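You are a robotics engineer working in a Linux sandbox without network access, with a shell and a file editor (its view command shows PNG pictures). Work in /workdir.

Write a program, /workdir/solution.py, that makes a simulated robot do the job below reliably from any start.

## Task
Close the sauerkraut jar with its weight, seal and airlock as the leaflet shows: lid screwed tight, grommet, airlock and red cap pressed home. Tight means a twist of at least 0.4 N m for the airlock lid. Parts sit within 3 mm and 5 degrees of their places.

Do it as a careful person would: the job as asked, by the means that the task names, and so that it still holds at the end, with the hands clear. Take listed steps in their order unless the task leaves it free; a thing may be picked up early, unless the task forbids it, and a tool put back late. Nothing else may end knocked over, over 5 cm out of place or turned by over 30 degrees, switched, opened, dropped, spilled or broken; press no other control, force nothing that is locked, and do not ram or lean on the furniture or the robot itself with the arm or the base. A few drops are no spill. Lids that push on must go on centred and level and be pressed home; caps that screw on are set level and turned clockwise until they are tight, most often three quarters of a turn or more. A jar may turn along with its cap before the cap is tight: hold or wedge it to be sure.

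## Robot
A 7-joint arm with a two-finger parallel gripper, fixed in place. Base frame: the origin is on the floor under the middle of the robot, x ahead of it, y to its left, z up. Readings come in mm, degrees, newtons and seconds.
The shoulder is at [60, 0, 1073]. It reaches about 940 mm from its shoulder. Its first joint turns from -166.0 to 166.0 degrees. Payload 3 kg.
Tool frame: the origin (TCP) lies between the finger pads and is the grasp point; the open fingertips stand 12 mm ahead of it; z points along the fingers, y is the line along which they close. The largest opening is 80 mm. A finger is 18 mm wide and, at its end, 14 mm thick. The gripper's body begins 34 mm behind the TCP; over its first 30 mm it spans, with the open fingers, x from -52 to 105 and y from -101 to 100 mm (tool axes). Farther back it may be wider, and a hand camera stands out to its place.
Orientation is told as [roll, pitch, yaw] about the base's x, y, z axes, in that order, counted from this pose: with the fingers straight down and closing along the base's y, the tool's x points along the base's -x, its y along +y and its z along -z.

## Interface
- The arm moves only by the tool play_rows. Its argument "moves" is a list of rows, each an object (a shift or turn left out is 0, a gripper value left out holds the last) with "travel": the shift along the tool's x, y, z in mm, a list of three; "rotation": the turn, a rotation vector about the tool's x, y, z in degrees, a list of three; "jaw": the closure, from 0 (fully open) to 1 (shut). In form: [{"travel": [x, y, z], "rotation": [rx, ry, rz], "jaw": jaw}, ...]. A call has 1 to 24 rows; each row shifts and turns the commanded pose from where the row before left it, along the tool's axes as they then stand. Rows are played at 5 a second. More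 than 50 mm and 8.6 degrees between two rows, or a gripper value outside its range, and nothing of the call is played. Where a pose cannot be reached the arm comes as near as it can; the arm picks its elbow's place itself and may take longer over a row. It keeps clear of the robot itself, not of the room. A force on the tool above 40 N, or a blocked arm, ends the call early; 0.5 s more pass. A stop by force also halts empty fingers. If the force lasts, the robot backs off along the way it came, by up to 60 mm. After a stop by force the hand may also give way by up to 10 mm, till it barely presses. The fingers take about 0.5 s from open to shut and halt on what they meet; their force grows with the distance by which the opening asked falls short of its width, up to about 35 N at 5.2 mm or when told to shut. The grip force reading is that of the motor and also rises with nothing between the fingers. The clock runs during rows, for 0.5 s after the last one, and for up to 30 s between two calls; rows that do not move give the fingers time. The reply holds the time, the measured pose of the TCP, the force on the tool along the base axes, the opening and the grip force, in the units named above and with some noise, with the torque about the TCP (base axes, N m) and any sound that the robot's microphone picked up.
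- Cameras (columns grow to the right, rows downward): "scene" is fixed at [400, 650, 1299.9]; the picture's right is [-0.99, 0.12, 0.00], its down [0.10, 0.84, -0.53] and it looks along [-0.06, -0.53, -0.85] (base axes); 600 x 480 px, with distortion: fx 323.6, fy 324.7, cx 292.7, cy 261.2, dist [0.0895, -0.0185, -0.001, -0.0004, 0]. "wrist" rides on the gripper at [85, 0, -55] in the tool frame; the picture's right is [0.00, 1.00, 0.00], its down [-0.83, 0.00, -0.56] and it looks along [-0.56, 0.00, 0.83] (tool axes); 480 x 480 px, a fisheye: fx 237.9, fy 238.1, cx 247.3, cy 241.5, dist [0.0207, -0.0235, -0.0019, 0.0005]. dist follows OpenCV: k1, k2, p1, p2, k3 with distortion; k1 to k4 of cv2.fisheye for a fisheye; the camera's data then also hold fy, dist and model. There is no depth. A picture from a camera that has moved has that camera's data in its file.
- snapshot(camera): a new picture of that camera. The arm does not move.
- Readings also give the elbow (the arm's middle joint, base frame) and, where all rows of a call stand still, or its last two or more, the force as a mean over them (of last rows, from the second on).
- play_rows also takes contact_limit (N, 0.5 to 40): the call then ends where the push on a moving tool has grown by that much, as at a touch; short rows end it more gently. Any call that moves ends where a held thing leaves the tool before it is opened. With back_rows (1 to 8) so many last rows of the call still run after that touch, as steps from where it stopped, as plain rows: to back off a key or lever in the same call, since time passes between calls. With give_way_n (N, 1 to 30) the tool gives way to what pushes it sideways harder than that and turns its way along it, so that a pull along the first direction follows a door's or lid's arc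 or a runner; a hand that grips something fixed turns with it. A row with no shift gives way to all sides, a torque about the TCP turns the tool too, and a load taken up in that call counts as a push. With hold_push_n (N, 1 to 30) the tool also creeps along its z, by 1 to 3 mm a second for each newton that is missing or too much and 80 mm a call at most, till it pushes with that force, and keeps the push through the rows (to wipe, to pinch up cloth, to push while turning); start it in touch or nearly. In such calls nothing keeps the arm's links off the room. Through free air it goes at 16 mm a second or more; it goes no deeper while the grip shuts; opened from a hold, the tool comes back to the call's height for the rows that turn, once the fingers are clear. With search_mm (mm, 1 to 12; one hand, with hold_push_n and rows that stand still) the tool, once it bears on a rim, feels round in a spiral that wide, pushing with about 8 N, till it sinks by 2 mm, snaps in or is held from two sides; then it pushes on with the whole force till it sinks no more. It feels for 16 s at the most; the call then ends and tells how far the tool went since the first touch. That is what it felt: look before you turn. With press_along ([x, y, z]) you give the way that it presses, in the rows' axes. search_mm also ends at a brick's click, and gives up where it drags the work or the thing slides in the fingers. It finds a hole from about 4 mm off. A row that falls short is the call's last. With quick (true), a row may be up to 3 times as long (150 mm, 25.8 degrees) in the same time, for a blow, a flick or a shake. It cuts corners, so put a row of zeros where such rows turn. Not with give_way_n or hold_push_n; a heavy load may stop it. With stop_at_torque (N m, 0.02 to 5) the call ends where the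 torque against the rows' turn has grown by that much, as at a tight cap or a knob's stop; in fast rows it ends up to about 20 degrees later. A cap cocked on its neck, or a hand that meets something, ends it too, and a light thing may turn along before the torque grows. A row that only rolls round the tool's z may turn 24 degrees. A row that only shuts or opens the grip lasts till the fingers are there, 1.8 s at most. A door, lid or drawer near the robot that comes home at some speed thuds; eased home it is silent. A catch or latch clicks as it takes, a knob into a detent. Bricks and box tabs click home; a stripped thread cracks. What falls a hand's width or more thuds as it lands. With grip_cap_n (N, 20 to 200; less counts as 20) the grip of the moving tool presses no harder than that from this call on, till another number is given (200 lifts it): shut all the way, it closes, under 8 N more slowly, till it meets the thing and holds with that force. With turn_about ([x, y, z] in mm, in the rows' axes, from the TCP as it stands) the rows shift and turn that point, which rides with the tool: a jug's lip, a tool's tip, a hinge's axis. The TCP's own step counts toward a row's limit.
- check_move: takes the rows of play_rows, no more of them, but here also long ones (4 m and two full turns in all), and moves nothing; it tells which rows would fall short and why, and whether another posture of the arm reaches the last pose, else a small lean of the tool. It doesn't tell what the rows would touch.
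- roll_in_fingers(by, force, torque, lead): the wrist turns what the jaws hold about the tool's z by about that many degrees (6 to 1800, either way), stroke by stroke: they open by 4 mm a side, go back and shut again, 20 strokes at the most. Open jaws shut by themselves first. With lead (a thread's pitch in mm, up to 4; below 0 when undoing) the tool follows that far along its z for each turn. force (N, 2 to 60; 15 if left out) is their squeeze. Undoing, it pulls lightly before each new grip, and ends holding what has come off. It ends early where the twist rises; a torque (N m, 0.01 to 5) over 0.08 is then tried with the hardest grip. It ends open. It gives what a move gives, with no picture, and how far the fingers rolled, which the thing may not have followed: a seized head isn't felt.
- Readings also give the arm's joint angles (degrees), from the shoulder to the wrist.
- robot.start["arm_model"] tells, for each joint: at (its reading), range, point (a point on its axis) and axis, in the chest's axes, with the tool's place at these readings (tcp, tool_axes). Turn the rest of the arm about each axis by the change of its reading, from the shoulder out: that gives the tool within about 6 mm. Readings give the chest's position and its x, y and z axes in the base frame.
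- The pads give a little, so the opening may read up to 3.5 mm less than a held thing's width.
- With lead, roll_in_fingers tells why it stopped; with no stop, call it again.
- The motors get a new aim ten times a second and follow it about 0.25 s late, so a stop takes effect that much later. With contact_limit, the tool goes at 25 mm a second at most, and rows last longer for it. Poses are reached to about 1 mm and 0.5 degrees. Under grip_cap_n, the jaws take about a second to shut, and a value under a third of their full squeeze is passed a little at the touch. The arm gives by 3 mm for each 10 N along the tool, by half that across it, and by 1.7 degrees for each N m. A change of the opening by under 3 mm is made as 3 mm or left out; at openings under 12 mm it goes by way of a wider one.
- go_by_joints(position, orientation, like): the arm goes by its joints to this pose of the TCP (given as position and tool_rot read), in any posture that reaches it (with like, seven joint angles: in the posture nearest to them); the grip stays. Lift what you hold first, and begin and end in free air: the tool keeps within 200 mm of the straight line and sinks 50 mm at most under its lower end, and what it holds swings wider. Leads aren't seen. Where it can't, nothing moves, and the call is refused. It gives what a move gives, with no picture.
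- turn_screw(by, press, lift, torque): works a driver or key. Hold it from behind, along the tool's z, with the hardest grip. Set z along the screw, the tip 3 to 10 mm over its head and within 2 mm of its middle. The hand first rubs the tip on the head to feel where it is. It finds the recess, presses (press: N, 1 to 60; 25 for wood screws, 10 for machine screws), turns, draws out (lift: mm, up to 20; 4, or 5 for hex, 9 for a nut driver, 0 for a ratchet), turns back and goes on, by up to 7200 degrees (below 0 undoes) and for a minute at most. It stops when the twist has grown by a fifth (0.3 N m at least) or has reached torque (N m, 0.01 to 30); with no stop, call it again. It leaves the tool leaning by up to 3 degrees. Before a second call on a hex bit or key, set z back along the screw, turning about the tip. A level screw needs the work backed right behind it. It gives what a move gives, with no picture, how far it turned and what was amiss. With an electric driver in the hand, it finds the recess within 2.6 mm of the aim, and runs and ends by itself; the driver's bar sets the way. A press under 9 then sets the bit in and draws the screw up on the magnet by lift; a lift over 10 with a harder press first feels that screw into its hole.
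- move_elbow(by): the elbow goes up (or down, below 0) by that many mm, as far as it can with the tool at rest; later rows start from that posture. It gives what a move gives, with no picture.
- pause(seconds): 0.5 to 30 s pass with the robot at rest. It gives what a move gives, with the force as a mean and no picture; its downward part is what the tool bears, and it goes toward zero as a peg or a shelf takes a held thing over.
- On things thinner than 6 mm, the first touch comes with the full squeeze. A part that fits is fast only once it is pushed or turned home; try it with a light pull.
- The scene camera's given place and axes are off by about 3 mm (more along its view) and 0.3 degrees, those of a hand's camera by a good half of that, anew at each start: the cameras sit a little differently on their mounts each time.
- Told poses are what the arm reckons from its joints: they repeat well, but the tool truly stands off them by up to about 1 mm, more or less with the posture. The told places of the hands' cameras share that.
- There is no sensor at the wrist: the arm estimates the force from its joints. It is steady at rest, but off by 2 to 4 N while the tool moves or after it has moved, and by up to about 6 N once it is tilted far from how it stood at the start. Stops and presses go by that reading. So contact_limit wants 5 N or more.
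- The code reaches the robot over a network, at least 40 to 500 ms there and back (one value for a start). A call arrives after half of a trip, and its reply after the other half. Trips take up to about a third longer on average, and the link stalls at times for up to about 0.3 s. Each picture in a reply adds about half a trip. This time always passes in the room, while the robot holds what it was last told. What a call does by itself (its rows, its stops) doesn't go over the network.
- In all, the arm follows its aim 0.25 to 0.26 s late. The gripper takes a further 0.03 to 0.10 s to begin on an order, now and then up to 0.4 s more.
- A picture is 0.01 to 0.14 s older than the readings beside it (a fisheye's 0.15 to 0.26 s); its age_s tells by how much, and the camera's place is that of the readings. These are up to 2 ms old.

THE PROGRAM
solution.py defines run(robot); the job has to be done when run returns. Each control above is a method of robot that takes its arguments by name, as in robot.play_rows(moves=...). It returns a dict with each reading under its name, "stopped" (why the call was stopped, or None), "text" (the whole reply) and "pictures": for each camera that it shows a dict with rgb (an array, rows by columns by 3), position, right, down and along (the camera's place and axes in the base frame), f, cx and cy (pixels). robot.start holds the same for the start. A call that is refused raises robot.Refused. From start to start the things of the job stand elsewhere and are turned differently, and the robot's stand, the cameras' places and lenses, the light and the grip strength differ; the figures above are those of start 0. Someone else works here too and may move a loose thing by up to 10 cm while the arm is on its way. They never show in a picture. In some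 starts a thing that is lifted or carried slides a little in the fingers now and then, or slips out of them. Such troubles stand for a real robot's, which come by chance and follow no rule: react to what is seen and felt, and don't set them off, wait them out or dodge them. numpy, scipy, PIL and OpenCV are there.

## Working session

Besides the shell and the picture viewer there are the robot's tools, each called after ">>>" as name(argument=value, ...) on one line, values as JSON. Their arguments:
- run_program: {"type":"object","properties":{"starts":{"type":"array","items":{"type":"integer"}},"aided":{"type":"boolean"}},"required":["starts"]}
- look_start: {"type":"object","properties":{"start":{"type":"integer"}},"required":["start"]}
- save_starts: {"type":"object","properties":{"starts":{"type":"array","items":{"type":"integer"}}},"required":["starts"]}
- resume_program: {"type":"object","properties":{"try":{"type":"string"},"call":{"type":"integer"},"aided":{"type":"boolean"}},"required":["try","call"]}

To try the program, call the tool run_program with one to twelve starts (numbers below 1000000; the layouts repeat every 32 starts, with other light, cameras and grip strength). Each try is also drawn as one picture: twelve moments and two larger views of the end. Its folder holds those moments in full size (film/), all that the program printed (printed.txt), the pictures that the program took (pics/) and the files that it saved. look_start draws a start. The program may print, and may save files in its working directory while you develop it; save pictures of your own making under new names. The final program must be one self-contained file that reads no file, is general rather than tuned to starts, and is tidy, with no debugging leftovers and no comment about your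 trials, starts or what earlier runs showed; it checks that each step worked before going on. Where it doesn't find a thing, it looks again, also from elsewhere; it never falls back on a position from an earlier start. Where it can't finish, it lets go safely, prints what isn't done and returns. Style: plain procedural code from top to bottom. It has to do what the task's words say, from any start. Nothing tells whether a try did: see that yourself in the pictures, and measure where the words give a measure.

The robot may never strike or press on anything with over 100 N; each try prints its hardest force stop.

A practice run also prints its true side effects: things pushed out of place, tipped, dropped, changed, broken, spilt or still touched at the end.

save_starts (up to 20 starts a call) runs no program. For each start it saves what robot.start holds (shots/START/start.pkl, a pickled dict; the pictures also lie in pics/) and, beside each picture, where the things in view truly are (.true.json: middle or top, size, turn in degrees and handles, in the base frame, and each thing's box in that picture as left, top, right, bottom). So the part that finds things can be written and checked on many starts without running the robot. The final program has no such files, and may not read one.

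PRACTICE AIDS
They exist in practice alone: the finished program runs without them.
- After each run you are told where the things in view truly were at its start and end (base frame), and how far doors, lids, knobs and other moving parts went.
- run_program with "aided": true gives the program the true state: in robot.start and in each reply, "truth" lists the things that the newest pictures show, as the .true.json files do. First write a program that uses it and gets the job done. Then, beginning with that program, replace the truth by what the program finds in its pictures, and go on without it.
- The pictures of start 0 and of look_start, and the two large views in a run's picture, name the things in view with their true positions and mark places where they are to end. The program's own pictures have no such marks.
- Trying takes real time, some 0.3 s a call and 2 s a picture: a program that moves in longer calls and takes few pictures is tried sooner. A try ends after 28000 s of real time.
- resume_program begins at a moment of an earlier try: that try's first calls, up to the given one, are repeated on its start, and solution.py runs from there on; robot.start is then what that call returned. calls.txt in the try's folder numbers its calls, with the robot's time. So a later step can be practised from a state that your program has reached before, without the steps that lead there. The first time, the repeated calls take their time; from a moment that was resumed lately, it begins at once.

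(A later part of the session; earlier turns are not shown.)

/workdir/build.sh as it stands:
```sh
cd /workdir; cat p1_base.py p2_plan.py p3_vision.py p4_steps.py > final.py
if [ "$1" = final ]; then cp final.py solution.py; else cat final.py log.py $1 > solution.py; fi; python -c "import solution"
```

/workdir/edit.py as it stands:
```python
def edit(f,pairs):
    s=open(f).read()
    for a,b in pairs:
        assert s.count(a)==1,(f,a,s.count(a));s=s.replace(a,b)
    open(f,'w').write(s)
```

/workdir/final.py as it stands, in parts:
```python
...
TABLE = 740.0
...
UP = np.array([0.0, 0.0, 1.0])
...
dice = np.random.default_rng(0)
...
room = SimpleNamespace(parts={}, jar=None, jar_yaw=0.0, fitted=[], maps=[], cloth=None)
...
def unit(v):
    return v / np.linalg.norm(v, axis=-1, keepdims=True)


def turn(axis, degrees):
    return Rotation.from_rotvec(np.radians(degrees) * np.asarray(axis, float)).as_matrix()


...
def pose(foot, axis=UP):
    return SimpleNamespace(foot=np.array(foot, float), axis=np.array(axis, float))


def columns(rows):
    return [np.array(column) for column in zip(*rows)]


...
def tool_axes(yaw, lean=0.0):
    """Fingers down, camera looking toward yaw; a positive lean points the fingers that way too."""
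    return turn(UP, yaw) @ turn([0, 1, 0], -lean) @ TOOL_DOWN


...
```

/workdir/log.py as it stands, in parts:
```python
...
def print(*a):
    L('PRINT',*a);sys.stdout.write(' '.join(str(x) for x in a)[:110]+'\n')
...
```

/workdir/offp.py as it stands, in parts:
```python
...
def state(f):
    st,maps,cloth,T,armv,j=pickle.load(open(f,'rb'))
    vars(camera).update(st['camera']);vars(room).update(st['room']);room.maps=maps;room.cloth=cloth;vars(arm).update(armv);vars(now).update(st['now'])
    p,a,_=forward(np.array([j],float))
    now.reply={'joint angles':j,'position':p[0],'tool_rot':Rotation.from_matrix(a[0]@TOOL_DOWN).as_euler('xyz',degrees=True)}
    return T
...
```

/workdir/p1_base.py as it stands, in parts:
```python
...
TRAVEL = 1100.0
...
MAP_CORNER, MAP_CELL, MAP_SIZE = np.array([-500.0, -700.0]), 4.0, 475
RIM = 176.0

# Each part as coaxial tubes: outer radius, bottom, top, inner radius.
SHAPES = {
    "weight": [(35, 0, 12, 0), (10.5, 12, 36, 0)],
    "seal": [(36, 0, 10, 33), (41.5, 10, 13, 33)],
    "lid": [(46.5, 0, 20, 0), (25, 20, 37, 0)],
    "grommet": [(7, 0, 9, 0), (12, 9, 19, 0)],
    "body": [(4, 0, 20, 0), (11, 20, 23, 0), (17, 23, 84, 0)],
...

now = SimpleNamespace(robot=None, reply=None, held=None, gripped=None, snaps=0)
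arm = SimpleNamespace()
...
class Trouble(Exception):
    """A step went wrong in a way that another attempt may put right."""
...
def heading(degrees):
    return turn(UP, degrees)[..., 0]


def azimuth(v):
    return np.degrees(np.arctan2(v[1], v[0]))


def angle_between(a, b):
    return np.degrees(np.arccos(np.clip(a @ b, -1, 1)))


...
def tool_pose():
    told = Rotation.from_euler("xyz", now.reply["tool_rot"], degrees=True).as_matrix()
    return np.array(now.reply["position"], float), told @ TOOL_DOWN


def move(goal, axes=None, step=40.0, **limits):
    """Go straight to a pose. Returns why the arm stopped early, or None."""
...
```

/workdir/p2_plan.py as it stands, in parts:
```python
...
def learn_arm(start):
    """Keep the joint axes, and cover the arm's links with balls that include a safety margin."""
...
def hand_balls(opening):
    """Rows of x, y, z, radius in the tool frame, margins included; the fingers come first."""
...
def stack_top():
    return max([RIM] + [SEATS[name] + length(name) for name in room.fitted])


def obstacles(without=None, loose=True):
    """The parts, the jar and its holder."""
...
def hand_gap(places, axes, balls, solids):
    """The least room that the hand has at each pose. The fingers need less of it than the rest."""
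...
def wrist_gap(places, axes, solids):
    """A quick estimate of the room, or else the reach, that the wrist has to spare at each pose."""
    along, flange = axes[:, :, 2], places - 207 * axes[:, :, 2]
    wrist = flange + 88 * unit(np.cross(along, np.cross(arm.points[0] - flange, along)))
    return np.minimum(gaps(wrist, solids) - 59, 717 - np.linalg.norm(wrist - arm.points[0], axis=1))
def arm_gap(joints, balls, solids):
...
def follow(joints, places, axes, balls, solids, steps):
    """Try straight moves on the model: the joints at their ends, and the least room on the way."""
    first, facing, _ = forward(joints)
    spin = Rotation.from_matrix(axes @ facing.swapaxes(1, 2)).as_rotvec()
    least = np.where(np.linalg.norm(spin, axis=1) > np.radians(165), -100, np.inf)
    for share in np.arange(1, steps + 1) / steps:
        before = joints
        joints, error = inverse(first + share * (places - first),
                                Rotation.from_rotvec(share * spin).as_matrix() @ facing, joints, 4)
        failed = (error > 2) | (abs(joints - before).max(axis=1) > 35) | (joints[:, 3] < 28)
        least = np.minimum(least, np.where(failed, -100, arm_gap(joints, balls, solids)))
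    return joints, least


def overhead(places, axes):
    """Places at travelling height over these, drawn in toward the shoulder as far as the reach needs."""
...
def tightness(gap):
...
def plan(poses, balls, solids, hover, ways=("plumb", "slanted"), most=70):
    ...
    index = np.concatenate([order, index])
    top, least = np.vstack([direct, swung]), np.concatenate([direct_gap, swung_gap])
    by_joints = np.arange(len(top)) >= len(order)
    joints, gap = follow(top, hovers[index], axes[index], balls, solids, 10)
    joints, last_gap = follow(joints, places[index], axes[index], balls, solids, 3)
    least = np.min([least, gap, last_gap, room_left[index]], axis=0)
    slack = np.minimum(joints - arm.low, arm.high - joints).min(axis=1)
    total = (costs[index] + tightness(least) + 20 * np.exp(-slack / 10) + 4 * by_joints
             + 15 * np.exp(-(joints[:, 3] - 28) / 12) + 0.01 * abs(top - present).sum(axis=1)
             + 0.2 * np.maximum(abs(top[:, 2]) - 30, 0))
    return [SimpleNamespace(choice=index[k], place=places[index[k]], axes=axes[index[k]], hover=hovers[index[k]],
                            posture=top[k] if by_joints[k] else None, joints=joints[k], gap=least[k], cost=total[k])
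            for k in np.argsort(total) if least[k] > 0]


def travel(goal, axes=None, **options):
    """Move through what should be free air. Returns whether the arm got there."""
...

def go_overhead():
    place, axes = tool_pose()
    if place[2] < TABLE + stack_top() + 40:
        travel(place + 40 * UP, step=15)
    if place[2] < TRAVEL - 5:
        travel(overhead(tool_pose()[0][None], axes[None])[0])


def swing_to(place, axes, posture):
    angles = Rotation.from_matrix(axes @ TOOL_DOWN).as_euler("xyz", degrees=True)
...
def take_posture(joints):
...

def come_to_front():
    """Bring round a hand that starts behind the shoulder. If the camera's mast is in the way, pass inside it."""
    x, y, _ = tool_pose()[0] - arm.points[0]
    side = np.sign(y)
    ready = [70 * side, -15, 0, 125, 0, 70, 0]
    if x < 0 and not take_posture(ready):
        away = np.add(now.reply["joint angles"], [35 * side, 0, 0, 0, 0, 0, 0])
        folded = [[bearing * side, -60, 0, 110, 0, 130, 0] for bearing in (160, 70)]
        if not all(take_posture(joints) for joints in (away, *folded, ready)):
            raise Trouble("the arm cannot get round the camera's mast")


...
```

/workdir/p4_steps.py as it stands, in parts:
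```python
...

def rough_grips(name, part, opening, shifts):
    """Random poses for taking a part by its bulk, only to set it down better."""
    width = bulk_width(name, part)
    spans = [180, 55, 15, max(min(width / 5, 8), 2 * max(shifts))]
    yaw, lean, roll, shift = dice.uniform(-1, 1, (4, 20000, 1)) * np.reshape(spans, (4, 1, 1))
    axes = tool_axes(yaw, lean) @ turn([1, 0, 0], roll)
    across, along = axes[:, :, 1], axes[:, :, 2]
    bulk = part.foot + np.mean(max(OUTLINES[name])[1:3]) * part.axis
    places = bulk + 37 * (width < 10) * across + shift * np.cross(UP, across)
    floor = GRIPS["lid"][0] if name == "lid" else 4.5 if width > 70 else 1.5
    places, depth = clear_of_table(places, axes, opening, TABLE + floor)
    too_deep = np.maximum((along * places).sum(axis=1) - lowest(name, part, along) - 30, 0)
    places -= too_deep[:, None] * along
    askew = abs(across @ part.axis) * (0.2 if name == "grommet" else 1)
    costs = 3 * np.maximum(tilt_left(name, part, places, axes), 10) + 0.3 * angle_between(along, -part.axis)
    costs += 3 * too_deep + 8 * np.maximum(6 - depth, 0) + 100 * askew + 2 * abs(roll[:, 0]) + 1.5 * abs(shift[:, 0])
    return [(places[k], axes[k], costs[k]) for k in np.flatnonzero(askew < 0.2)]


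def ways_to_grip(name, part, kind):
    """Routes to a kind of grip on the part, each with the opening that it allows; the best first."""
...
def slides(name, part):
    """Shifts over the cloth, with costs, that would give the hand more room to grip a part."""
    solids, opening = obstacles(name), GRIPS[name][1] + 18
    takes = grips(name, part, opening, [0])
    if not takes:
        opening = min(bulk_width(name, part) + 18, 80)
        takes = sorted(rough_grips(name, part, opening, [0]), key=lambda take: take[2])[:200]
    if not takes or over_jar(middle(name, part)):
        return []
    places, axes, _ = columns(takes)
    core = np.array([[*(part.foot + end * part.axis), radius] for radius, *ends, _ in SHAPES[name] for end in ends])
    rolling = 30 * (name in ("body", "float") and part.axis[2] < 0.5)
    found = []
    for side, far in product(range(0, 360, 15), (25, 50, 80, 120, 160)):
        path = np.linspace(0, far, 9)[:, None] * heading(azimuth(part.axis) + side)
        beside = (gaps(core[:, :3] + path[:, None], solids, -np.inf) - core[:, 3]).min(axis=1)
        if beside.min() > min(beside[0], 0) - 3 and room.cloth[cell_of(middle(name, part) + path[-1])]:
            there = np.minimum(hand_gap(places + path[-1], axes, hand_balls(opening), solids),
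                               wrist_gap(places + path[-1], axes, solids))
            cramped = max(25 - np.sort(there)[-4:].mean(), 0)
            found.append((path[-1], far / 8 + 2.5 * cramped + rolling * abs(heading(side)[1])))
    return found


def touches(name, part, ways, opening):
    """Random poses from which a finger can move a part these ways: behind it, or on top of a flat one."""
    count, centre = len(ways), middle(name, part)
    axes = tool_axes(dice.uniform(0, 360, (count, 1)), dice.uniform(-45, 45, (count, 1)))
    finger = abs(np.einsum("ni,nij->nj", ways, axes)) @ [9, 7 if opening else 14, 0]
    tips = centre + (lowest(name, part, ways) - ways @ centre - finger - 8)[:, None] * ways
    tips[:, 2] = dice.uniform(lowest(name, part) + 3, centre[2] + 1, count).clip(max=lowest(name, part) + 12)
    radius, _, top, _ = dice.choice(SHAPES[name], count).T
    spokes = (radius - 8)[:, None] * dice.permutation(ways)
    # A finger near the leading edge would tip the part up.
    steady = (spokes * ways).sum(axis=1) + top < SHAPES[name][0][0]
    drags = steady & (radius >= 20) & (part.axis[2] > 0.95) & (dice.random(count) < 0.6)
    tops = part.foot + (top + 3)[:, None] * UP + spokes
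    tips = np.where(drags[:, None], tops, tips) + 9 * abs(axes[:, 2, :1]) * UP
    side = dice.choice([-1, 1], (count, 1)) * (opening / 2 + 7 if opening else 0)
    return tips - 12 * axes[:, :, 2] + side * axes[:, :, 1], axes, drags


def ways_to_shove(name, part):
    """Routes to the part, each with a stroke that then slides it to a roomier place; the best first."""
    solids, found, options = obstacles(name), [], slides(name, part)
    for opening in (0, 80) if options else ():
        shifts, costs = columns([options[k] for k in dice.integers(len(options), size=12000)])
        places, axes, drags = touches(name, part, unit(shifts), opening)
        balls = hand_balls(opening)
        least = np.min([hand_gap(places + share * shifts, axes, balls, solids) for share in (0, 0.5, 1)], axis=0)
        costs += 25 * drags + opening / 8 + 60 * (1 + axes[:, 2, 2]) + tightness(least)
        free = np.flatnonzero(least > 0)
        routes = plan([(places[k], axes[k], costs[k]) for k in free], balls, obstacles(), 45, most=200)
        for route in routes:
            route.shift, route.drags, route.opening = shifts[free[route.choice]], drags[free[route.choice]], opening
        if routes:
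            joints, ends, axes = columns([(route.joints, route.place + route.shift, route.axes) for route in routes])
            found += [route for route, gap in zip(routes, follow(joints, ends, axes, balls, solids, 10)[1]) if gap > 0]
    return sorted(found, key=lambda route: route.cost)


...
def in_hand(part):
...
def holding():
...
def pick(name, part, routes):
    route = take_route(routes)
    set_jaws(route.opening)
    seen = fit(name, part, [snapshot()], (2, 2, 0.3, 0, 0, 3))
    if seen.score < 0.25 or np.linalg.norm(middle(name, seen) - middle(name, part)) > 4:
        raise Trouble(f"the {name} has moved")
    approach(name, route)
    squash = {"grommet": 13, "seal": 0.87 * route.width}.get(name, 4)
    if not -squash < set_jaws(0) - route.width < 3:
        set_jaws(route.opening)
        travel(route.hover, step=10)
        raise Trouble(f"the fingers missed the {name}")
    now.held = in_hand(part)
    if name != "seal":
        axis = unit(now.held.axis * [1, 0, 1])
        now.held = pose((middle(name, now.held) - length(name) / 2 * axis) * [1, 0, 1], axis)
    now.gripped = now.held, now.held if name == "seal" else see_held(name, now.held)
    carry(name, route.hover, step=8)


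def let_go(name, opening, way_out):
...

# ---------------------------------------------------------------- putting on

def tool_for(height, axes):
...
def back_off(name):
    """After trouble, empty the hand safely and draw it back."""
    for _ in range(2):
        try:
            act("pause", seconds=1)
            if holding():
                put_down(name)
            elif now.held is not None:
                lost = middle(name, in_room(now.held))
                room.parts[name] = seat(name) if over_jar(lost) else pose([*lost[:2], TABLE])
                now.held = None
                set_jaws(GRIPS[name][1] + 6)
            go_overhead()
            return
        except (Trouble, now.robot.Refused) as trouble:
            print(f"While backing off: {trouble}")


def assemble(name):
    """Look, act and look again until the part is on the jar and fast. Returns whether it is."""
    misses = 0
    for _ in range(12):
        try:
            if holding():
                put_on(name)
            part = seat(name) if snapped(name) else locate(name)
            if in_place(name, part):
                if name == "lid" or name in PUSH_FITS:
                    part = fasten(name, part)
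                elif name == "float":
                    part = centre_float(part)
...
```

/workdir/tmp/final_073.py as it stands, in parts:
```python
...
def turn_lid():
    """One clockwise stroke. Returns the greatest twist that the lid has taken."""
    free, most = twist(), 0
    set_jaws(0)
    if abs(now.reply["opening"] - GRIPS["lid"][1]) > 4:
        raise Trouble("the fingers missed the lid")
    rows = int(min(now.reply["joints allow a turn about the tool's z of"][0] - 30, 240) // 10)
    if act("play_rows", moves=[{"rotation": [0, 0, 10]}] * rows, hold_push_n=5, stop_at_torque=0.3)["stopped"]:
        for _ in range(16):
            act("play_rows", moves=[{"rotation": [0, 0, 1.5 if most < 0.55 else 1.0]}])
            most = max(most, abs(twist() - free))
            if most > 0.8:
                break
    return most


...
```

View /workdir/tmp/m.png

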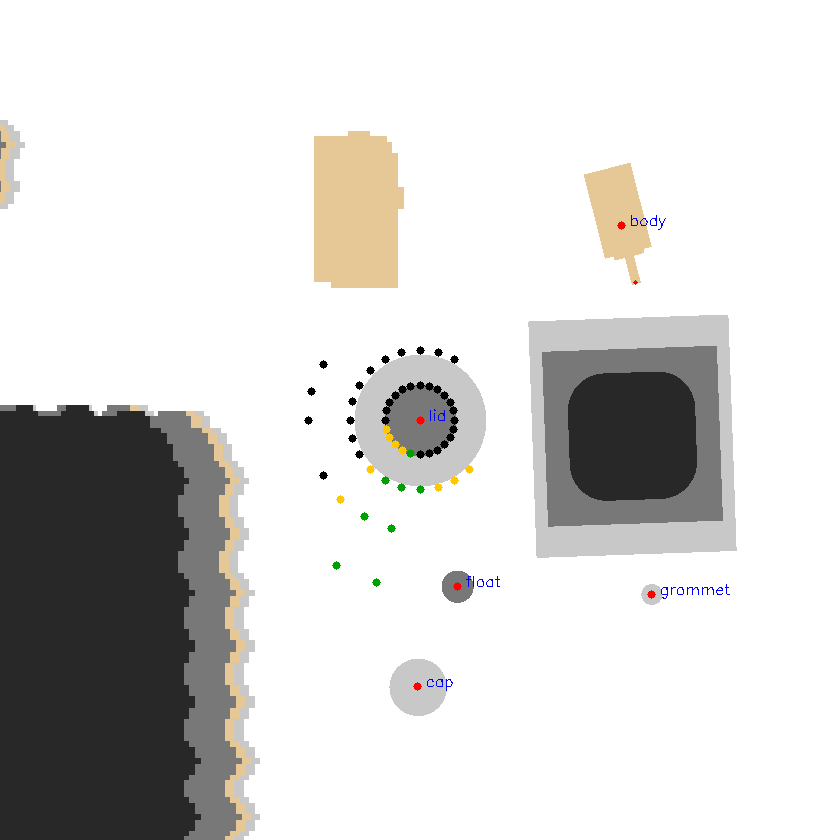

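```bash
cd /workdir && cp p4_steps.py tmp/p4_087.py && cp p2_plan.py tmp/p2_087.py && python - <<'EOF'
from edit import edit
edit('p4_steps.py',[
("""    axes = tool_axes(dice.uniform(0, 360, (count, 1)), dice.uniform(-45, 45, (count, 1)))
    finger = abs(np.einsum("ni,nij->nj", ways, axes)) @ [9, 7 if opening else 14, 0]
""","""    axes, half = random_axes(count, 45)[0], [9, 7 if opening else 14, 0]
    finger = abs(np.einsum("ni,nij->nj", ways, axes)) @ half
"""),
("""    tips = np.where(drags[:, None], tops, tips) + 9 * abs(axes[:, 2, :1]) * UP
""","""    tips = np.where(drags[:, None], tops, tips) + (abs(axes[:, 2]) @ half)[:, None] * UP
"""),
("""def rough_grips(name, part, opening, shifts):""","""def random_axes(count, most_lean):
    \"\"\"Random ways to point the fingers down, and how far each is rolled toward one finger.\"\"\"
    yaw, lean, roll = dice.uniform(-1, 1, (3, count, 1)) * np.reshape([180, most_lean, 15], (3, 1, 1))
    return tool_axes(yaw, lean) @ turn([1, 0, 0], roll), abs(roll[:, 0])


def rough_grips(name, part, opening, shifts):"""),
("""    spans = [180, 55, 15, max(min(width / 5, 8), 2 * max(shifts))]
    yaw, lean, roll, shift = dice.uniform(-1, 1, (4, 20000, 1)) * np.reshape(spans, (4, 1, 1))
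    axes = tool_axes(yaw, lean) @ turn([1, 0, 0], roll)
""","""    axes, roll = random_axes(20000, 55)
    shift = max(min(width / 5, 8), 2 * max(shifts)) * dice.uniform(-1, 1, (len(axes), 1))
"""),
("2 * abs(roll[:, 0]) + 1.5","2 * roll + 1.5"),
("""        shifts, costs = columns([options[k] for k in dice.integers(len(options), size=12000)])
        places, axes, drags = touches(name, part, unit(shifts), opening)
        balls = hand_balls(opening)
        least = np.min([hand_gap(places + share * shifts, axes, balls, solids) for share in (0, 0.5, 1)], axis=0)
        costs += 25 * drags + opening / 8 + 60 * (1 + axes[:, 2, 2]) + tightness(least)
        free = np.flatnonzero(least > 0)
""","""        shifts, costs = columns([options[k] for k in dice.integers(len(options), size=200000)])
        places, axes, drags = touches(name, part, unit(shifts), opening)
        balls, stroke = hand_balls(opening), [places + share * shifts for share in (0, 0.5, 1)]
        spare = np.min([wrist_gap(along, axes, solids) for along in stroke], axis=0)
        free = np.flatnonzero(spare > -10)[:12000]
        least = np.min([hand_gap(along[free], axes[free], balls, solids) for along in stroke], axis=0)
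        costs += 25 * drags + opening / 8 + 60 * (1 + axes[:, 2, 2]) + 20 * abs(axes[:, 2, 1])
        costs[free] += tightness(least) + 2 * np.maximum(5 - spare[free], 0)
        free = free[least > 0]
"""),
])
EOF
sh build.sh final; cat > t79.py <<'EOF'
exec(open('offp.py').read())
from multiprocessing import Pool
def job(a):
    global dice
    f,xy,seed=a; state(f); dice=np.random.default_rng(seed)
    part=pose([*xy,TABLE]);out=[f'{xy}']
    for k in range(4):
        room.parts['lid']=part
        if ways_to_grip('lid',part,grips): out.append('GRIP');break
        if ways_to_grip('lid',part,rough_grips): out.append('ROUGH');break
        t=time.process_time();r=ways_to_shove('lid',part);t=time.process_time()-t
        if not r: out.append('none');continue
        r0=r[0];part=pose(part.foot+r0.shift);out.append(f"{'drag' if r0.drags else 'push'}{r0.opening}->{part.foot[:2].round()} c{r0.cost:.0f} g{r0.gap:.0f} n{len(r)} {t:.0f}s")
    return ' '.join(out)
F=['runs/094_start105038/s156.pkl','runs/094_start109038/s154.pkl']
with Pool(2) as P:
    for o in P.imap(job,[(F[s%2],xy,s) for xy in ((362,796),(380,803),(420,765),(400,790)) for s in range(4 if xy[0]==362 else 2)]):print(o,flush=True)
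EOF
time python t79.py
```

```text
(362, 796) drag0->[246. 827.] c133 g4 n191 16s GRIP
(362, 796) push80->[387. 796.] c143 g13 n181 16s drag80->[271. 827.] c135 g6 n21 12s GRIP
(362, 796) drag0->[285. 817.] c115 g7 n149 16s GRIP
(362, 796) drag80->[285. 817.] c115 g11 n193 14s GRIP
(380, 803) drag80->[356. 797.] c186 g7 n16 10s drag0->[279. 817.] c119 g11 n263 13s GRIP
(380, 803) drag80->[303. 824.] c171 g1 n15 9s GRIP
(420, 765) drag80->[340. 765.] c194 g7 n1 9s ROUGH
(420, 765) drag80->[396. 771.] c229 g1 n1 8s drag80->[378. 789.] c229 g2 n2 9s drag80->[301. 810.] c140 g12 n45 13s GRIP
(400, 790) drag80->[284. 821.] c203 g1 n8 8s GRIP
(400, 790) drag80->[245. 831.] c168 g4 n2 9s GRIP
real	2m23.485s
user	4m38.679s
sys	0m3.300s
```

```bash
cd /workdir && grep -h " SHORT " runs/0[4-9]*/log.txt | wc -l; grep " SHORT " runs/0[4-9]*/log.txt | cut -c1-170 | tail -30
cat > ex10.py <<'EOF'


np.set_printoptions(precision=1,suppress=True,linewidth=200)
def run(robot):
    now.robot,now.reply=robot,robot.start; learn_arm(robot.start)
    room.jar=np.array([595,0,TABLE]);room.fitted=list(SHAPES)[:-1]
    present=np.array(robot.start['joint angles'])
    bearing=azimuth(tool_pose()[0]-arm.points[0])
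    easy=np.array([bearing,-15,0,125,0,70,0])+dice.uniform(-25,25,(300,7))
    shares=np.linspace(0.1,1,10)
    gap=np.mean([np.minimum(arm_gap(present+s*(easy-present),hand_balls(80),obstacles()),150) for s in shares],axis=0)
    goal=easy[gap.argmax()];print(goal,gap.max())
    for s in shares:
        j=present+s*(goal-present)
        ok=take_posture(j)
        print(ok,j,now.reply['position'],now.reply['joint angles'],now.reply['opening'],arm_gap(j[None],hand_balls(80),obstacles()))
EOF
cat p1_base.py p2_plan.py p3_vision.py ex10.py > solution.py
```

```text
5
runs/051_start169/log.txt:[295 1166s]  SHORT [ 522.4 -322.7 1100. ] [520.0, -323.5, 1095.7] [-31.2, 1.8, -4.1, 112.5, 0.7, 66.1, 54.7]
runs/055_start183/log.txt:[263 1356s]  SHORT [ 623.  31.8 1100. ] [625.8, 34.7, 1096.9] [7.5, 2.1, -4.1, 112.0, 0.4, 65.7, 62.7]
runs/065_start41006/log.txt:[1 3s]  SHORT [ 59.9 480.1 1151. ] [-87.2, 395.7, 1144.9] [17.6, -75.6, 55.4, 127.0, 56.6, 106.9, 27.2]
runs/094_start105038/log.txt:[186 381s]  SHORT [299.7 810.7 835. ] [299.9, 809.8, 829.0] [75.8, 65.7, 1.4, 57.9, -49.0, 39.6, -97.5]
runs/094_start109038/log.txt:[19 32s]  SHORT [ 346. 626. 1100.] [346.1, 626.7, 1094.4] [63.5, 25.4, 2.7, 79.8, -1.4, 75.2, 0.8]
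```

>>> resume_program(try="087_start113032", call=479)

```text
start 113032: the program ran to its end; ended at 779 s after 10 calls; force stops 0; side effects: kj cap is still touched; picture: runs/095_start113032/film.png
truly, at the start (base frame, mm): glass pickling weight middle [486.0, 68.0, 758.0], turned -17.0 degrees; jar seal middle [708.0, 213.0, 746.0], turned 110.0 degrees; airlock float middle [586.0, 205.0, 765.0], turned 25.0 degrees; airlock lid middle [599.0, -197.0, 758.0], turned 94.0 degrees; rubber grommet middle [861.0, -145.0, 749.0], turned 27.0 degrees; airlock body middle [814.0, 63.0, 757.0], turned 119.0 degrees; airlock cap middle [374.0, 155.0, 746.0], turned -128.0 degrees; sauerkraut jar middle [595.0, 0.0, 832.0], turned -90.0 degrees
truly, at the end (base frame, mm): glass pickling weight middle [595.0, -1.0, 884.0], turned 69.0 degrees; airlock lid middle [595.0, 0.0, 921.0], turned -77.0 degrees; airlock cap middle [188.0, 391.0, 1128.0], turned 83.0 degrees
[ 49.7 -39.3  18.2 149.1  22.9  52.4  23.6] 150.0
True [  90.5    7.2  -63.7  138.5 -144.7  -24.4   11.4] [373.1, 248.5, 920.3] [90.3, 7.8, -63.8, 138.4, -143.6, -24.8, 10.0] 38.4 [155.4]
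True [  85.9    2.1  -54.6  139.7 -126.1  -15.8   12.7] [379.7, 324.3, 949.5] [89.1, 2.5, -57.8, 139.5, -125.7, -16.3, 12.5] 38.4 [189.]
True [  81.4   -3.1  -45.5  140.8 -107.5   -7.3   14.1] [390.3, 377.4, 994.4] [88.3, -3.5, -52.1, 140.4, -110.2, -6.7, 16.7] 38.4 [218.6]
True [ 76.9  -8.3 -36.4 142.  -88.8   1.2  15.5] [399.0, 406.3, 1041.3] [74.7, -8.1, -34.3, 142.0, -88.4, 1.0, 15.3] 38.4 [261.8]
True [ 72.3 -13.4 -27.3 143.2 -70.2   9.8  16.8] [399.3, 415.4, 1082.2] [72.6, -13.5, -27.7, 143.2, -70.5, 9.8, 16.7] 38.4 [309.2]
True [ 67.8 -18.6 -18.2 144.4 -51.6  18.3  18.2] [386.8, 413.1, 1112.8] [67.8, -18.6, -18.3, 144.4, -51.8, 18.0, 18.3] 38.4 [344.2]
True [ 63.3 -23.8  -9.1 145.5 -33.   26.8  19.5] [358.9, 404.4, 1131.4] [61.2, -23.7, -7.2, 145.8, -31.7, 26.1, 18.9] 38.4 [365.2]
True [ 58.7 -28.9  -0.  146.7 -14.4  35.4  20.9] [314.5, 395.6, 1139.1] [56.9, -29.0, 1.7, 146.9, -12.9, 34.9, 20.0] 38.4 [383.2]
True [ 54.2 -34.1   9.1 147.9   4.2  43.9  22.3] [256.1, 389.8, 1139.9] [53.2, -34.3, 10.1, 148.0, 5.0, 43.7, 21.7] 38.4 [398.4]
True [ 49.7 -39.3  18.2 149.1  22.9  52.4  23.6] [187.0, 388.9, 1135.6] [49.5, -39.3, 18.4, 149.0, 23.1, 52.5, 23.3] 38.4 [399.4]
```

```bash
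cd /workdir && python - <<'EOF'
from edit import edit
edit('p1_base.py',[
("""RIM = 176.0
""","""RIM = 176.0
# The least bend of the elbow and of the wrist, by joint: a straight one may flip over.
BENT_JOINTS, LEAST_BEND = [3, 5], np.array([28.0, 10.0])
"""),
("held=None, gripped=None, snaps=0)","held=None, gripped=None, source=None, snaps=0)"),
])
edit('p2_plan.py',[
("""        failed = (error > 2) | (abs(joints - before).max(axis=1) > 35) | (joints[:, 3] < 28)
""","""        straight = (joints[:, BENT_JOINTS] < LEAST_BEND).any(axis=1)
        failed = (error > 2) | (abs(joints - before).max(axis=1) > 35) | straight
"""),
("""             + 15 * np.exp(-(joints[:, 3] - 28) / 12) + 0.01 * abs(top - present).sum(axis=1)
             + 0.2 * np.maximum(abs(top[:, 2]) - 30, 0))
""","""             + 15 * np.exp((LEAST_BEND - joints[:, BENT_JOINTS]) / 12).sum(axis=1)
             + 0.01 * abs(top - present).sum(axis=1) + 0.2 * np.maximum(abs(top[:, 2]) - 30, 0))
"""),
("""def go_overhead():
    place, axes = tool_pose()
    if place[2] < TABLE + stack_top() + 40:
        travel(place + 40 * UP, step=15)
    if place[2] < TRAVEL - 5:
        travel(overhead(tool_pose()[0][None], axes[None])[0])


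""",""),
("""def come_to_front():""","""def unwind():
    \"\"\"Bring an arm that has run into its joints' ends back to an easy posture, in short swings.\"\"\"
    present = np.array(now.reply["joint angles"])
    easy = [azimuth(tool_pose()[0] - arm.points[0]), -25, 0, 125, 0, 70, 0] + dice.uniform(-15, 15, (200, 7))
    paths = present + np.linspace(0.1, 1, 10)[:, None, None] * (easy - present)
    least = np.min([arm_gap(joints, hand_balls(80), obstacles()) for joints in paths], axis=0)
    if least.max() < 0 or not all(take_posture(joints) for joints in paths[:, least.argmax()]):
        raise Trouble("the arm is stuck")


def go_overhead():
    place, axes = tool_pose()
    if place[2] < TABLE + stack_top() + 40:
        travel(place + 40 * UP, step=15)
    if place[2] < TRAVEL - 5:
        travel(overhead(tool_pose()[0][None], axes[None])[0])
    if tool_pose()[0][2] < TRAVEL - 40:
        unwind()


def come_to_front():"""),
])
edit('p4_steps.py',[
("far / 8 + 2.5 * cramped","far / 8 + 3.5 * cramped"),
("""    now.held = in_hand(part)
""","""    now.held, now.source = in_hand(part), route
"""),
("""# ---------------------------------------------------------------- putting on
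""","""def give_back(name):
    \"\"\"Feel the way back to where the held part was taken, and let it go there.\"\"\"
    route = now.source
    for goal in (overhead(route.hover[None], route.axes[None])[0], route.hover, route.place):
        move(goal, route.axes, step=5, contact_limit=7)
    let_go(name, route.opening, route.hover - route.place)


# ---------------------------------------------------------------- putting on
"""),
("""            print(f"While backing off: {trouble}")
""","""            print(f"While backing off: {trouble}")
    if holding():
        give_back(name)
"""),
("for _ in range(12):\n        try:","for _ in range(16):\n        try:"),
])
EOF
sh build.sh final; cat > t80.py <<'EOF'
exec(open('offp.py').read())
from multiprocessing import Pool
import glob
def job(a):
    name,d=a; state('runs/094_start105038/s156.pkl'); room.maps=[];room.parts={};room.fitted=list(SHAPES)[:list(SHAPES).index(name)]
    part=pose(arm.points[0]*[1,1,0]+d*heading(30)+TABLE*UP)
    if name=='body':part=pose(part.foot+17*UP,heading(70))
    room.parts[name]=part
    out=[name,str(d)]
    for kind in (grips,rough_grips):
        r=ways_to_grip(name,part,kind)
        out.append(f"n{len(r)} "+(f"c{r[0].cost:.0f} slant {angle_between(r[0].axes[:,2],-UP):.0f} {r[0].joints.round()}" if r else ''))
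        if r:break
    return ' '.join(out)
with Pool(2) as P:
    for o in P.imap(job,[(n,d) for n in('weight','seal','cap','body') for d in (220,280,350,420)]):print(o,flush=True)
EOF
time python t80.py; python t79.py
```

```text
weight 220 n0  n5 c67 slant 33 [ -5.  17.  29. 162. -20.  37.  13.]
weight 280 n0  n47 c62 slant 26 [ -3.  19.  30. 156. -37.  37.   8.]
weight 350 n64 c17 slant 8 [ -7.  16.  30. 156. -46.  20.  -8.]
weight 420 n211 c12 slant 8 [  2.  22.  24. 145. -32.  25.  -5.]
seal 220 n0  n0 
seal 280 n0  n15 c54 slant 16 [ 88.  24. -44. 157.  65.  33.  -8.]
seal 350 n50 c21 slant 8 [ -5.  20.  29. 157. -60.  18.   7.]
seal 420 n160 c16 slant 8 [  7.  25.  22. 145. -32.  22.  14.]
cap 220 n0  n3 c69 slant 33 [-10.  15.  28. 167.  26.  29.  12.]
cap 280 n0  n52 c60 slant 26 [ -8.  20.  36. 157. -55.  39.   5.]
cap 350 n55 c24 slant 8 [-10.  23.  30. 153. -70.  20. -18.]
cap 420 n174 c20 slant 8 [  4.  26.  21. 143. -37.  23.  -1.]
body 220 n63 c48 slant 30 [  1.  21.  36. 156. -43.  43.   9.]
body 280 n74 c46 slant 30 [  7.  24.  30. 147. -39.  47.   4.]
body 350 n76 c45 slant 30 [ 13.  30.  25. 134. -36.  52.  -1.]
body 420 n77 c44 slant 30 [ 17.  36.  22. 121. -34.  58.  -6.]
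(362, 796) drag0->[246. 827.] c144 g4 n199 15s GRIP
(362, 796) drag80->[285. 817.] c166 g4 n177 15s GRIP
(362, 796) drag0->[285. 817.] c130 g7 n139 14s GRIP
(362, 796) drag80->[285. 817.] c130 g11 n181 13s GRIP
(380, 803) drag80->[332. 816.] c217 g3 n16 12s GRIP
(380, 803) drag80->[303. 824.] c194 g1 n15 11s GRIP
(420, 765) drag80->[340. 765.] c225 g7 n1 11s ROUGH
(420, 765) drag80->[396. 771.] c269 g1 n1 11s drag80->[378. 789.] c270 g2 n2 10s drag80->[301. 810.] c161 g12 n46 11s GRIP
(400, 790) drag80->[284. 821.] c220 g1 n8 9s GRIP
(400, 790) drag80->[245. 831.] c180 g4 n2 7s GRIP
real	0m13.310s
user	0m25.324s
sys	0m0.642s
```

```bash
cd /workdir && sh build.sh && python - <<'EOF'
import glob,re,collections
sh=collections.Counter();n=collections.Counter();low=collections.defaultdict(list)
for f in glob.glob('runs/0[4-9]*/log.txt'):
    s=int(re.search(r'start(\d+)',f).group(1))%32;t=open(f).read()
    if 'RESUMED' in t: continue
    n[s]+=1
    for m in re.findall(r'>> shove (\w+)',t): sh[(s,m)]+=1
    for m in re.findall(r'joints (?:True|False) \[(.*)\]',t):
        j=[float(x) for x in m.split()]
        if j[5]<15: low[s].append(int(j[5]))
print(sorted(sh.items()));print(sorted(n.items()));print(dict(low))
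EOF
```

```text
[((14, 'lid'), 6)]
[(2, 1), (3, 1), (8, 1), (9, 1), (10, 1), (11, 1), (12, 1), (13, 1), (14, 11), (15, 1), (16, 1), (28, 1)]
{8: [10, 0], 13: [11, 8], 2: [12], 15: [11], 28: [8, 13, 10], 11: [8]}
```

>>> run_program(starts=[141000,141006,141032,141038,141020,141070,141005,141102])

```text
start 141000: the program ran to its end; ended at 950 s after 473 calls; force stops 0; side effects: none; picture: runs/096_start141000/film.png
truly, at the start (base frame, mm): glass pickling weight middle [486.0, 68.0, 758.0], turned -17.0 degrees; jar seal middle [708.0, 213.0, 746.0], turned 110.0 degrees; airlock float middle [586.0, 205.0, 765.0], turned 25.0 degrees; airlock lid middle [599.0, -197.0, 758.0], turned 94.0 degrees; rubber grommet middle [861.0, -145.0, 749.0], turned 27.0 degrees; airlock body middle [814.0, 63.0, 757.0], turned 119.0 degrees; airlock cap middle [374.0, 155.0, 746.0], turned -128.0 degrees; sauerkraut jar middle [595.0, 0.0, 832.0], turned -90.0 degrees
truly, at the end (base frame, mm): glass pickling weight middle [595.0, 0.0, 884.0], turned 114.0 degrees; airlock lid middle [595.0, 0.0, 921.0], turned -82.0 degrees; airlock body middle [595.0, 0.0, 974.0], turned -36.0 degrees; airlock cap middle [595.0, 0.0, 1013.0], turned 82.0 degrees; sauerkraut jar middle [595.0, 0.0, 832.0], turned -95.0 degrees
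weight: seen 1.0 mm from its place
seal: seen 0.3 mm from its place
lid: tight at 0.89 N m
lid: seen 0.3 mm from its place
grommet: seen 0.4 mm from its place
body: seen 1.3 mm from its place
float: seen 0.5 mm from its place
cap: seen 0.5 mm from its place
The jar is closed

start 141006: the program ran to its end; ended at 998 s after 571 calls; force stops 0; side effects: none; picture: runs/096_start141006/film.png
truly, at the start (base frame, mm): glass pickling weight middle [8.0, 681.0, 758.0], turned -169.0 degrees; jar seal middle [143.0, 551.0, 746.0], turned -59.0 degrees; airlock float middle [243.0, 770.0, 765.0], turned -74.0 degrees; airlock lid middle [362.0, 796.0, 758.0], turned 176.0 degrees; rubber grommet middle [237.0, 631.0, 749.0], turned -41.0 degrees; airlock body middle [500.0, 652.0, 757.0], turned -166.0 degrees; airlock cap middle [171.0, 797.0, 746.0], turned -91.0 degrees; sauerkraut jar middle [350.0, 645.0, 832.0], turned 0.0 degrees
truly, at the end (base frame, mm): airlock lid middle [350.0, 645.0, 921.0], turned 117.0 degrees; airlock body middle [350.0, 645.0, 974.0], turned 148.0 degrees; airlock cap middle [350.0, 645.0, 1013.0], turned -105.0 degrees; sauerkraut jar middle [350.0, 645.0, 832.0], turned -5.0 degrees
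weight: seen 1.2 mm from its place
seal: seen 0.8 mm from its place
lid: tight at 1.05 N m
lid: seen 0.7 mm from its place
grommet: seen 0.3 mm from its place
body: seen 1.0 mm from its place
float: seen 0.4 mm from its place
cap: seen 0.3 mm from its place
The jar is closed

start 141032: the program ran to its end; ended at 763 s after 509 calls; force stops 0; side effects: none; picture: runs/096_start141032/film.png
truly, at the start (base frame, mm): glass pickling weight middle [486.0, 68.0, 758.0], turned -17.0 degrees; jar seal middle [708.0, 213.0, 746.0], turned 110.0 degrees; airlock float middle [586.0, 205.0, 765.0], turned 25.0 degrees; airlock lid middle [599.0, -197.0, 758.0], turned 94.0 degrees; rubber grommet middle [861.0, -145.0, 749.0], turned 27.0 degrees; airlock body middle [814.0, 63.0, 757.0], turned 119.0 degrees; airlock cap middle [374.0, 155.0, 746.0], turned -128.0 degrees; sauerkraut jar middle [595.0, 0.0, 832.0], turned -90.0 degrees
truly, at the end (base frame, mm): glass pickling weight middle [595.0, 0.0, 884.0], turned -20.0 degrees; airlock lid middle [595.0, 0.0, 921.0], turned -74.0 degrees; airlock body middle [595.0, 0.0, 974.0], turned -38.0 degrees; airlock cap middle [595.0, 0.0, 1013.0], turned -143.0 degrees; sauerkraut jar middle [595.0, 0.0, 832.0], turned -94.0 degrees
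weight: seen 1.4 mm from its place
seal: seen 0.2 mm from its place
lid: tight at 0.88 N m
lid: seen 0.7 mm from its place
grommet: seen 0.3 mm from its place
body: seen 0.9 mm from its place
float: seen 1.1 mm from its place
cap: seen 0.3 mm from its place
The jar is closed

start 141038: the program ran to its end; ended at 1166 s after 696 calls; force stops 0; side effects: none; picture: runs/096_start141038/film.png
truly, at the start (base frame, mm): glass pickling weight middle [8.0, 681.0, 758.0], turned -169.0 degrees; jar seal middle [143.0, 551.0, 746.0], turned -59.0 degrees; airlock float middle [243.0, 770.0, 765.0], turned -74.0 degrees; airlock lid middle [362.0, 796.0, 758.0], turned 176.0 degrees; rubber grommet middle [237.0, 631.0, 749.0], turned -41.0 degrees; airlock body middle [500.0, 652.0, 757.0], turned -166.0 degrees; airlock cap middle [171.0, 797.0, 746.0], turned -91.0 degrees
truly, at the end (base frame, mm): airlock lid middle [350.0, 645.0, 921.0], turned -84.0 degrees; airlock body middle [350.0, 645.0, 974.0], turned 149.0 degrees; airlock cap middle [350.0, 645.0, 1013.0], turned -106.0 degrees; sauerkraut jar middle [350.0, 645.0, 832.0], turned -4.0 degrees
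weight: seen 0.5 mm from its place
seal: seen 0.0 mm from its place
lid: tight at 0.89 N m
lid: seen 1.4 mm from its place
Trouble with the grommet: the grommet has moved
grommet: seen 0.4 mm from its place
body: seen 0.3 mm from its place
float: seen 0.4 mm from its place
cap: seen 0.2 mm from its place
The jar is closed

start 141020: the program ran to its end; ended at 762 s after 487 calls; force stops 0; side effects: none; picture: runs/096_start141020/film.png
truly, at the start (base frame, mm): glass pickling weight middle [802.0, 235.0, 758.0], turned 98.0 degrees; jar seal middle [751.0, 80.0, 746.0], turned -132.0 degrees; airlock float middle [457.0, 376.0, 765.0], turned 81.0 degrees; airlock lid middle [554.0, -92.0, 758.0], turned -14.0 degrees; rubber grommet middle [721.0, 169.0, 749.0], turned -170.0 degrees; airlock body middle [659.0, -76.0, 757.0], turned -84.0 degrees; airlock cap middle [684.0, 351.0, 746.0], turned 68.0 degrees; sauerkraut jar middle [595.0, 100.0, 832.0], turned -90.0 degrees
truly, at the end (base frame, mm): glass pickling weight middle [595.0, 99.0, 884.0], turned 97.0 degrees; airlock lid middle [595.0, 100.0, 921.0], turned 174.0 degrees; airlock body middle [595.0, 100.0, 974.0], turned -95.0 degrees; airlock cap middle [595.0, 100.0, 1013.0], turned 39.0 degrees; sauerkraut jar middle [595.0, 100.0, 832.0], turned -92.0 degrees
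Trouble with the weight: the weight has moved
weight: seen 1.9 mm from its place
seal: seen 0.1 mm from its place
lid: tight at 0.84 N m
lid: seen 0.7 mm from its place
grommet: seen 0.9 mm from its place
body: seen 0.9 mm from its place
float: seen 0.5 mm from its place
cap: seen 0.7 mm from its place
The jar is closed

start 141070: the program ran to its end; ended at 1038 s after 539 calls; force stops 0; side effects: none; picture: runs/096_start141070/film.png
truly, at the start (base frame, mm): glass pickling weight middle [8.0, 681.0, 758.0], turned -169.0 degrees; jar seal middle [143.0, 551.0, 746.0], turned -59.0 degrees; airlock float middle [243.0, 770.0, 765.0], turned -74.0 degrees; airlock lid middle [362.0, 796.0, 758.0], turned 176.0 degrees; rubber grommet middle [237.0, 631.0, 749.0], turned -41.0 degrees; airlock body middle [500.0, 652.0, 757.0], turned -166.0 degrees; airlock cap middle [171.0, 797.0, 746.0], turned -91.0 degrees
truly, at the end (base frame, mm): glass pickling weight middle [352.0, 645.0, 884.0], turned 156.0 degrees; airlock lid middle [350.0, 645.0, 921.0], turned -106.0 degrees; airlock body middle [350.0, 645.0, 974.0], turned 149.0 degrees; airlock cap middle [350.0, 645.0, 1013.0], turned -106.0 degrees; sauerkraut jar middle [350.0, 645.0, 832.0], turned -5.0 degrees
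weight: seen 1.1 mm from its place
seal: seen 0.5 mm from its place
lid: tight at 0.81 N m
lid: seen 1.5 mm from its place
grommet: seen 1.1 mm from its place
body: seen 0.3 mm from its place
float: seen 1.3 mm from its place
cap: seen 0.8 mm from its place
The jar is closed

start 141005: the program ran to its end; ended at 1152 s after 636 calls; force stops 0; side effects: none; picture: runs/096_start141005/film.png
truly, at the start (base frame, mm): glass pickling weight middle [592.0, 241.0, 758.0], turned 88.0 degrees; jar seal middle [768.0, 60.0, 746.0], turned 131.0 degrees; airlock float middle [390.0, 134.0, 765.0], turned 67.0 degrees; airlock lid middle [665.0, -94.0, 758.0], turned 83.0 degrees; rubber grommet middle [768.0, 191.0, 749.0], turned -164.0 degrees; airlock body middle [698.0, -221.0, 757.0], turned -26.0 degrees; airlock cap middle [684.0, 283.0, 746.0], turned -114.0 degrees; sauerkraut jar middle [595.0, 50.0, 832.0], turned -90.0 degrees
truly, at the end (base frame, mm): glass pickling weight middle [595.0, 50.0, 884.0], turned 46.0 degrees; airlock lid middle [595.0, 50.0, 921.0], turned -91.0 degrees; rubber grommet middle [595.0, 50.0, 941.0], turned -105.0 degrees; airlock body middle [595.0, 50.0, 974.0], turned 122.0 degrees; airlock cap middle [595.0, 50.0, 1013.0], turned -127.0 degrees; sauerkraut jar middle [595.0, 50.0, 832.0], turned -94.0 degrees
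weight: seen 0.8 mm from its place
seal: seen 0.5 mm from its place
lid: tight at 0.82 N m
lid: seen 0.5 mm from its place
grommet: seen 0.2 mm from its place
Trouble with the body: stopped in row 9: the held thing left the tool; the commanded pose is now the measured 
body: seen 1.2 mm from its place
float: seen 0.2 mm from its place
Trouble with the cap: stopped in row 5: the held thing left the tool; the commanded pose is now the measured o
cap: seen 0.5 mm from its place
The jar is closed

start 141102: the program ran to its end; ended at 1385 s after 729 calls; force stops 0; side effects: none; picture: runs/096_start141102/film.png
truly, at the start (base frame, mm): glass pickling weight middle [8.0, 681.0, 758.0], turned -169.0 degrees; jar seal middle [143.0, 551.0, 746.0], turned -59.0 degrees; airlock float middle [243.0, 770.0, 765.0], turned -74.0 degrees; airlock lid middle [362.0, 796.0, 758.0], turned 176.0 degrees; rubber grommet middle [237.0, 631.0, 749.0], turned -41.0 degrees; airlock body middle [500.0, 652.0, 757.0], turned -166.0 degrees; airlock cap middle [171.0, 797.0, 746.0], turned -91.0 degrees; sauerkraut jar middle [350.0, 645.0, 832.0], turned 0.0 degrees
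truly, at the end (base frame, mm): airlock lid middle [350.0, 645.0, 921.0], turned 102.0 degrees; airlock body middle [350.0, 645.0, 974.0], turned 163.0 degrees; airlock cap middle [350.0, 645.0, 1013.0], turned -87.0 degrees; sauerkraut jar middle [350.0, 645.0, 832.0], turned -5.0 degrees
weight: seen 0.6 mm from its place
seal: seen 0.4 mm from its place
lid: tight at 0.87 N m
lid: seen 0.7 mm from its place
grommet: seen 0.3 mm from its place
body: seen 0.9 mm from its place
float: seen 0.3 mm from its place
Trouble with the cap: stopped in row 6: the held thing left the tool; the commanded pose is now the measured o
cap: seen 0.4 mm from its place
The jar is closed
```

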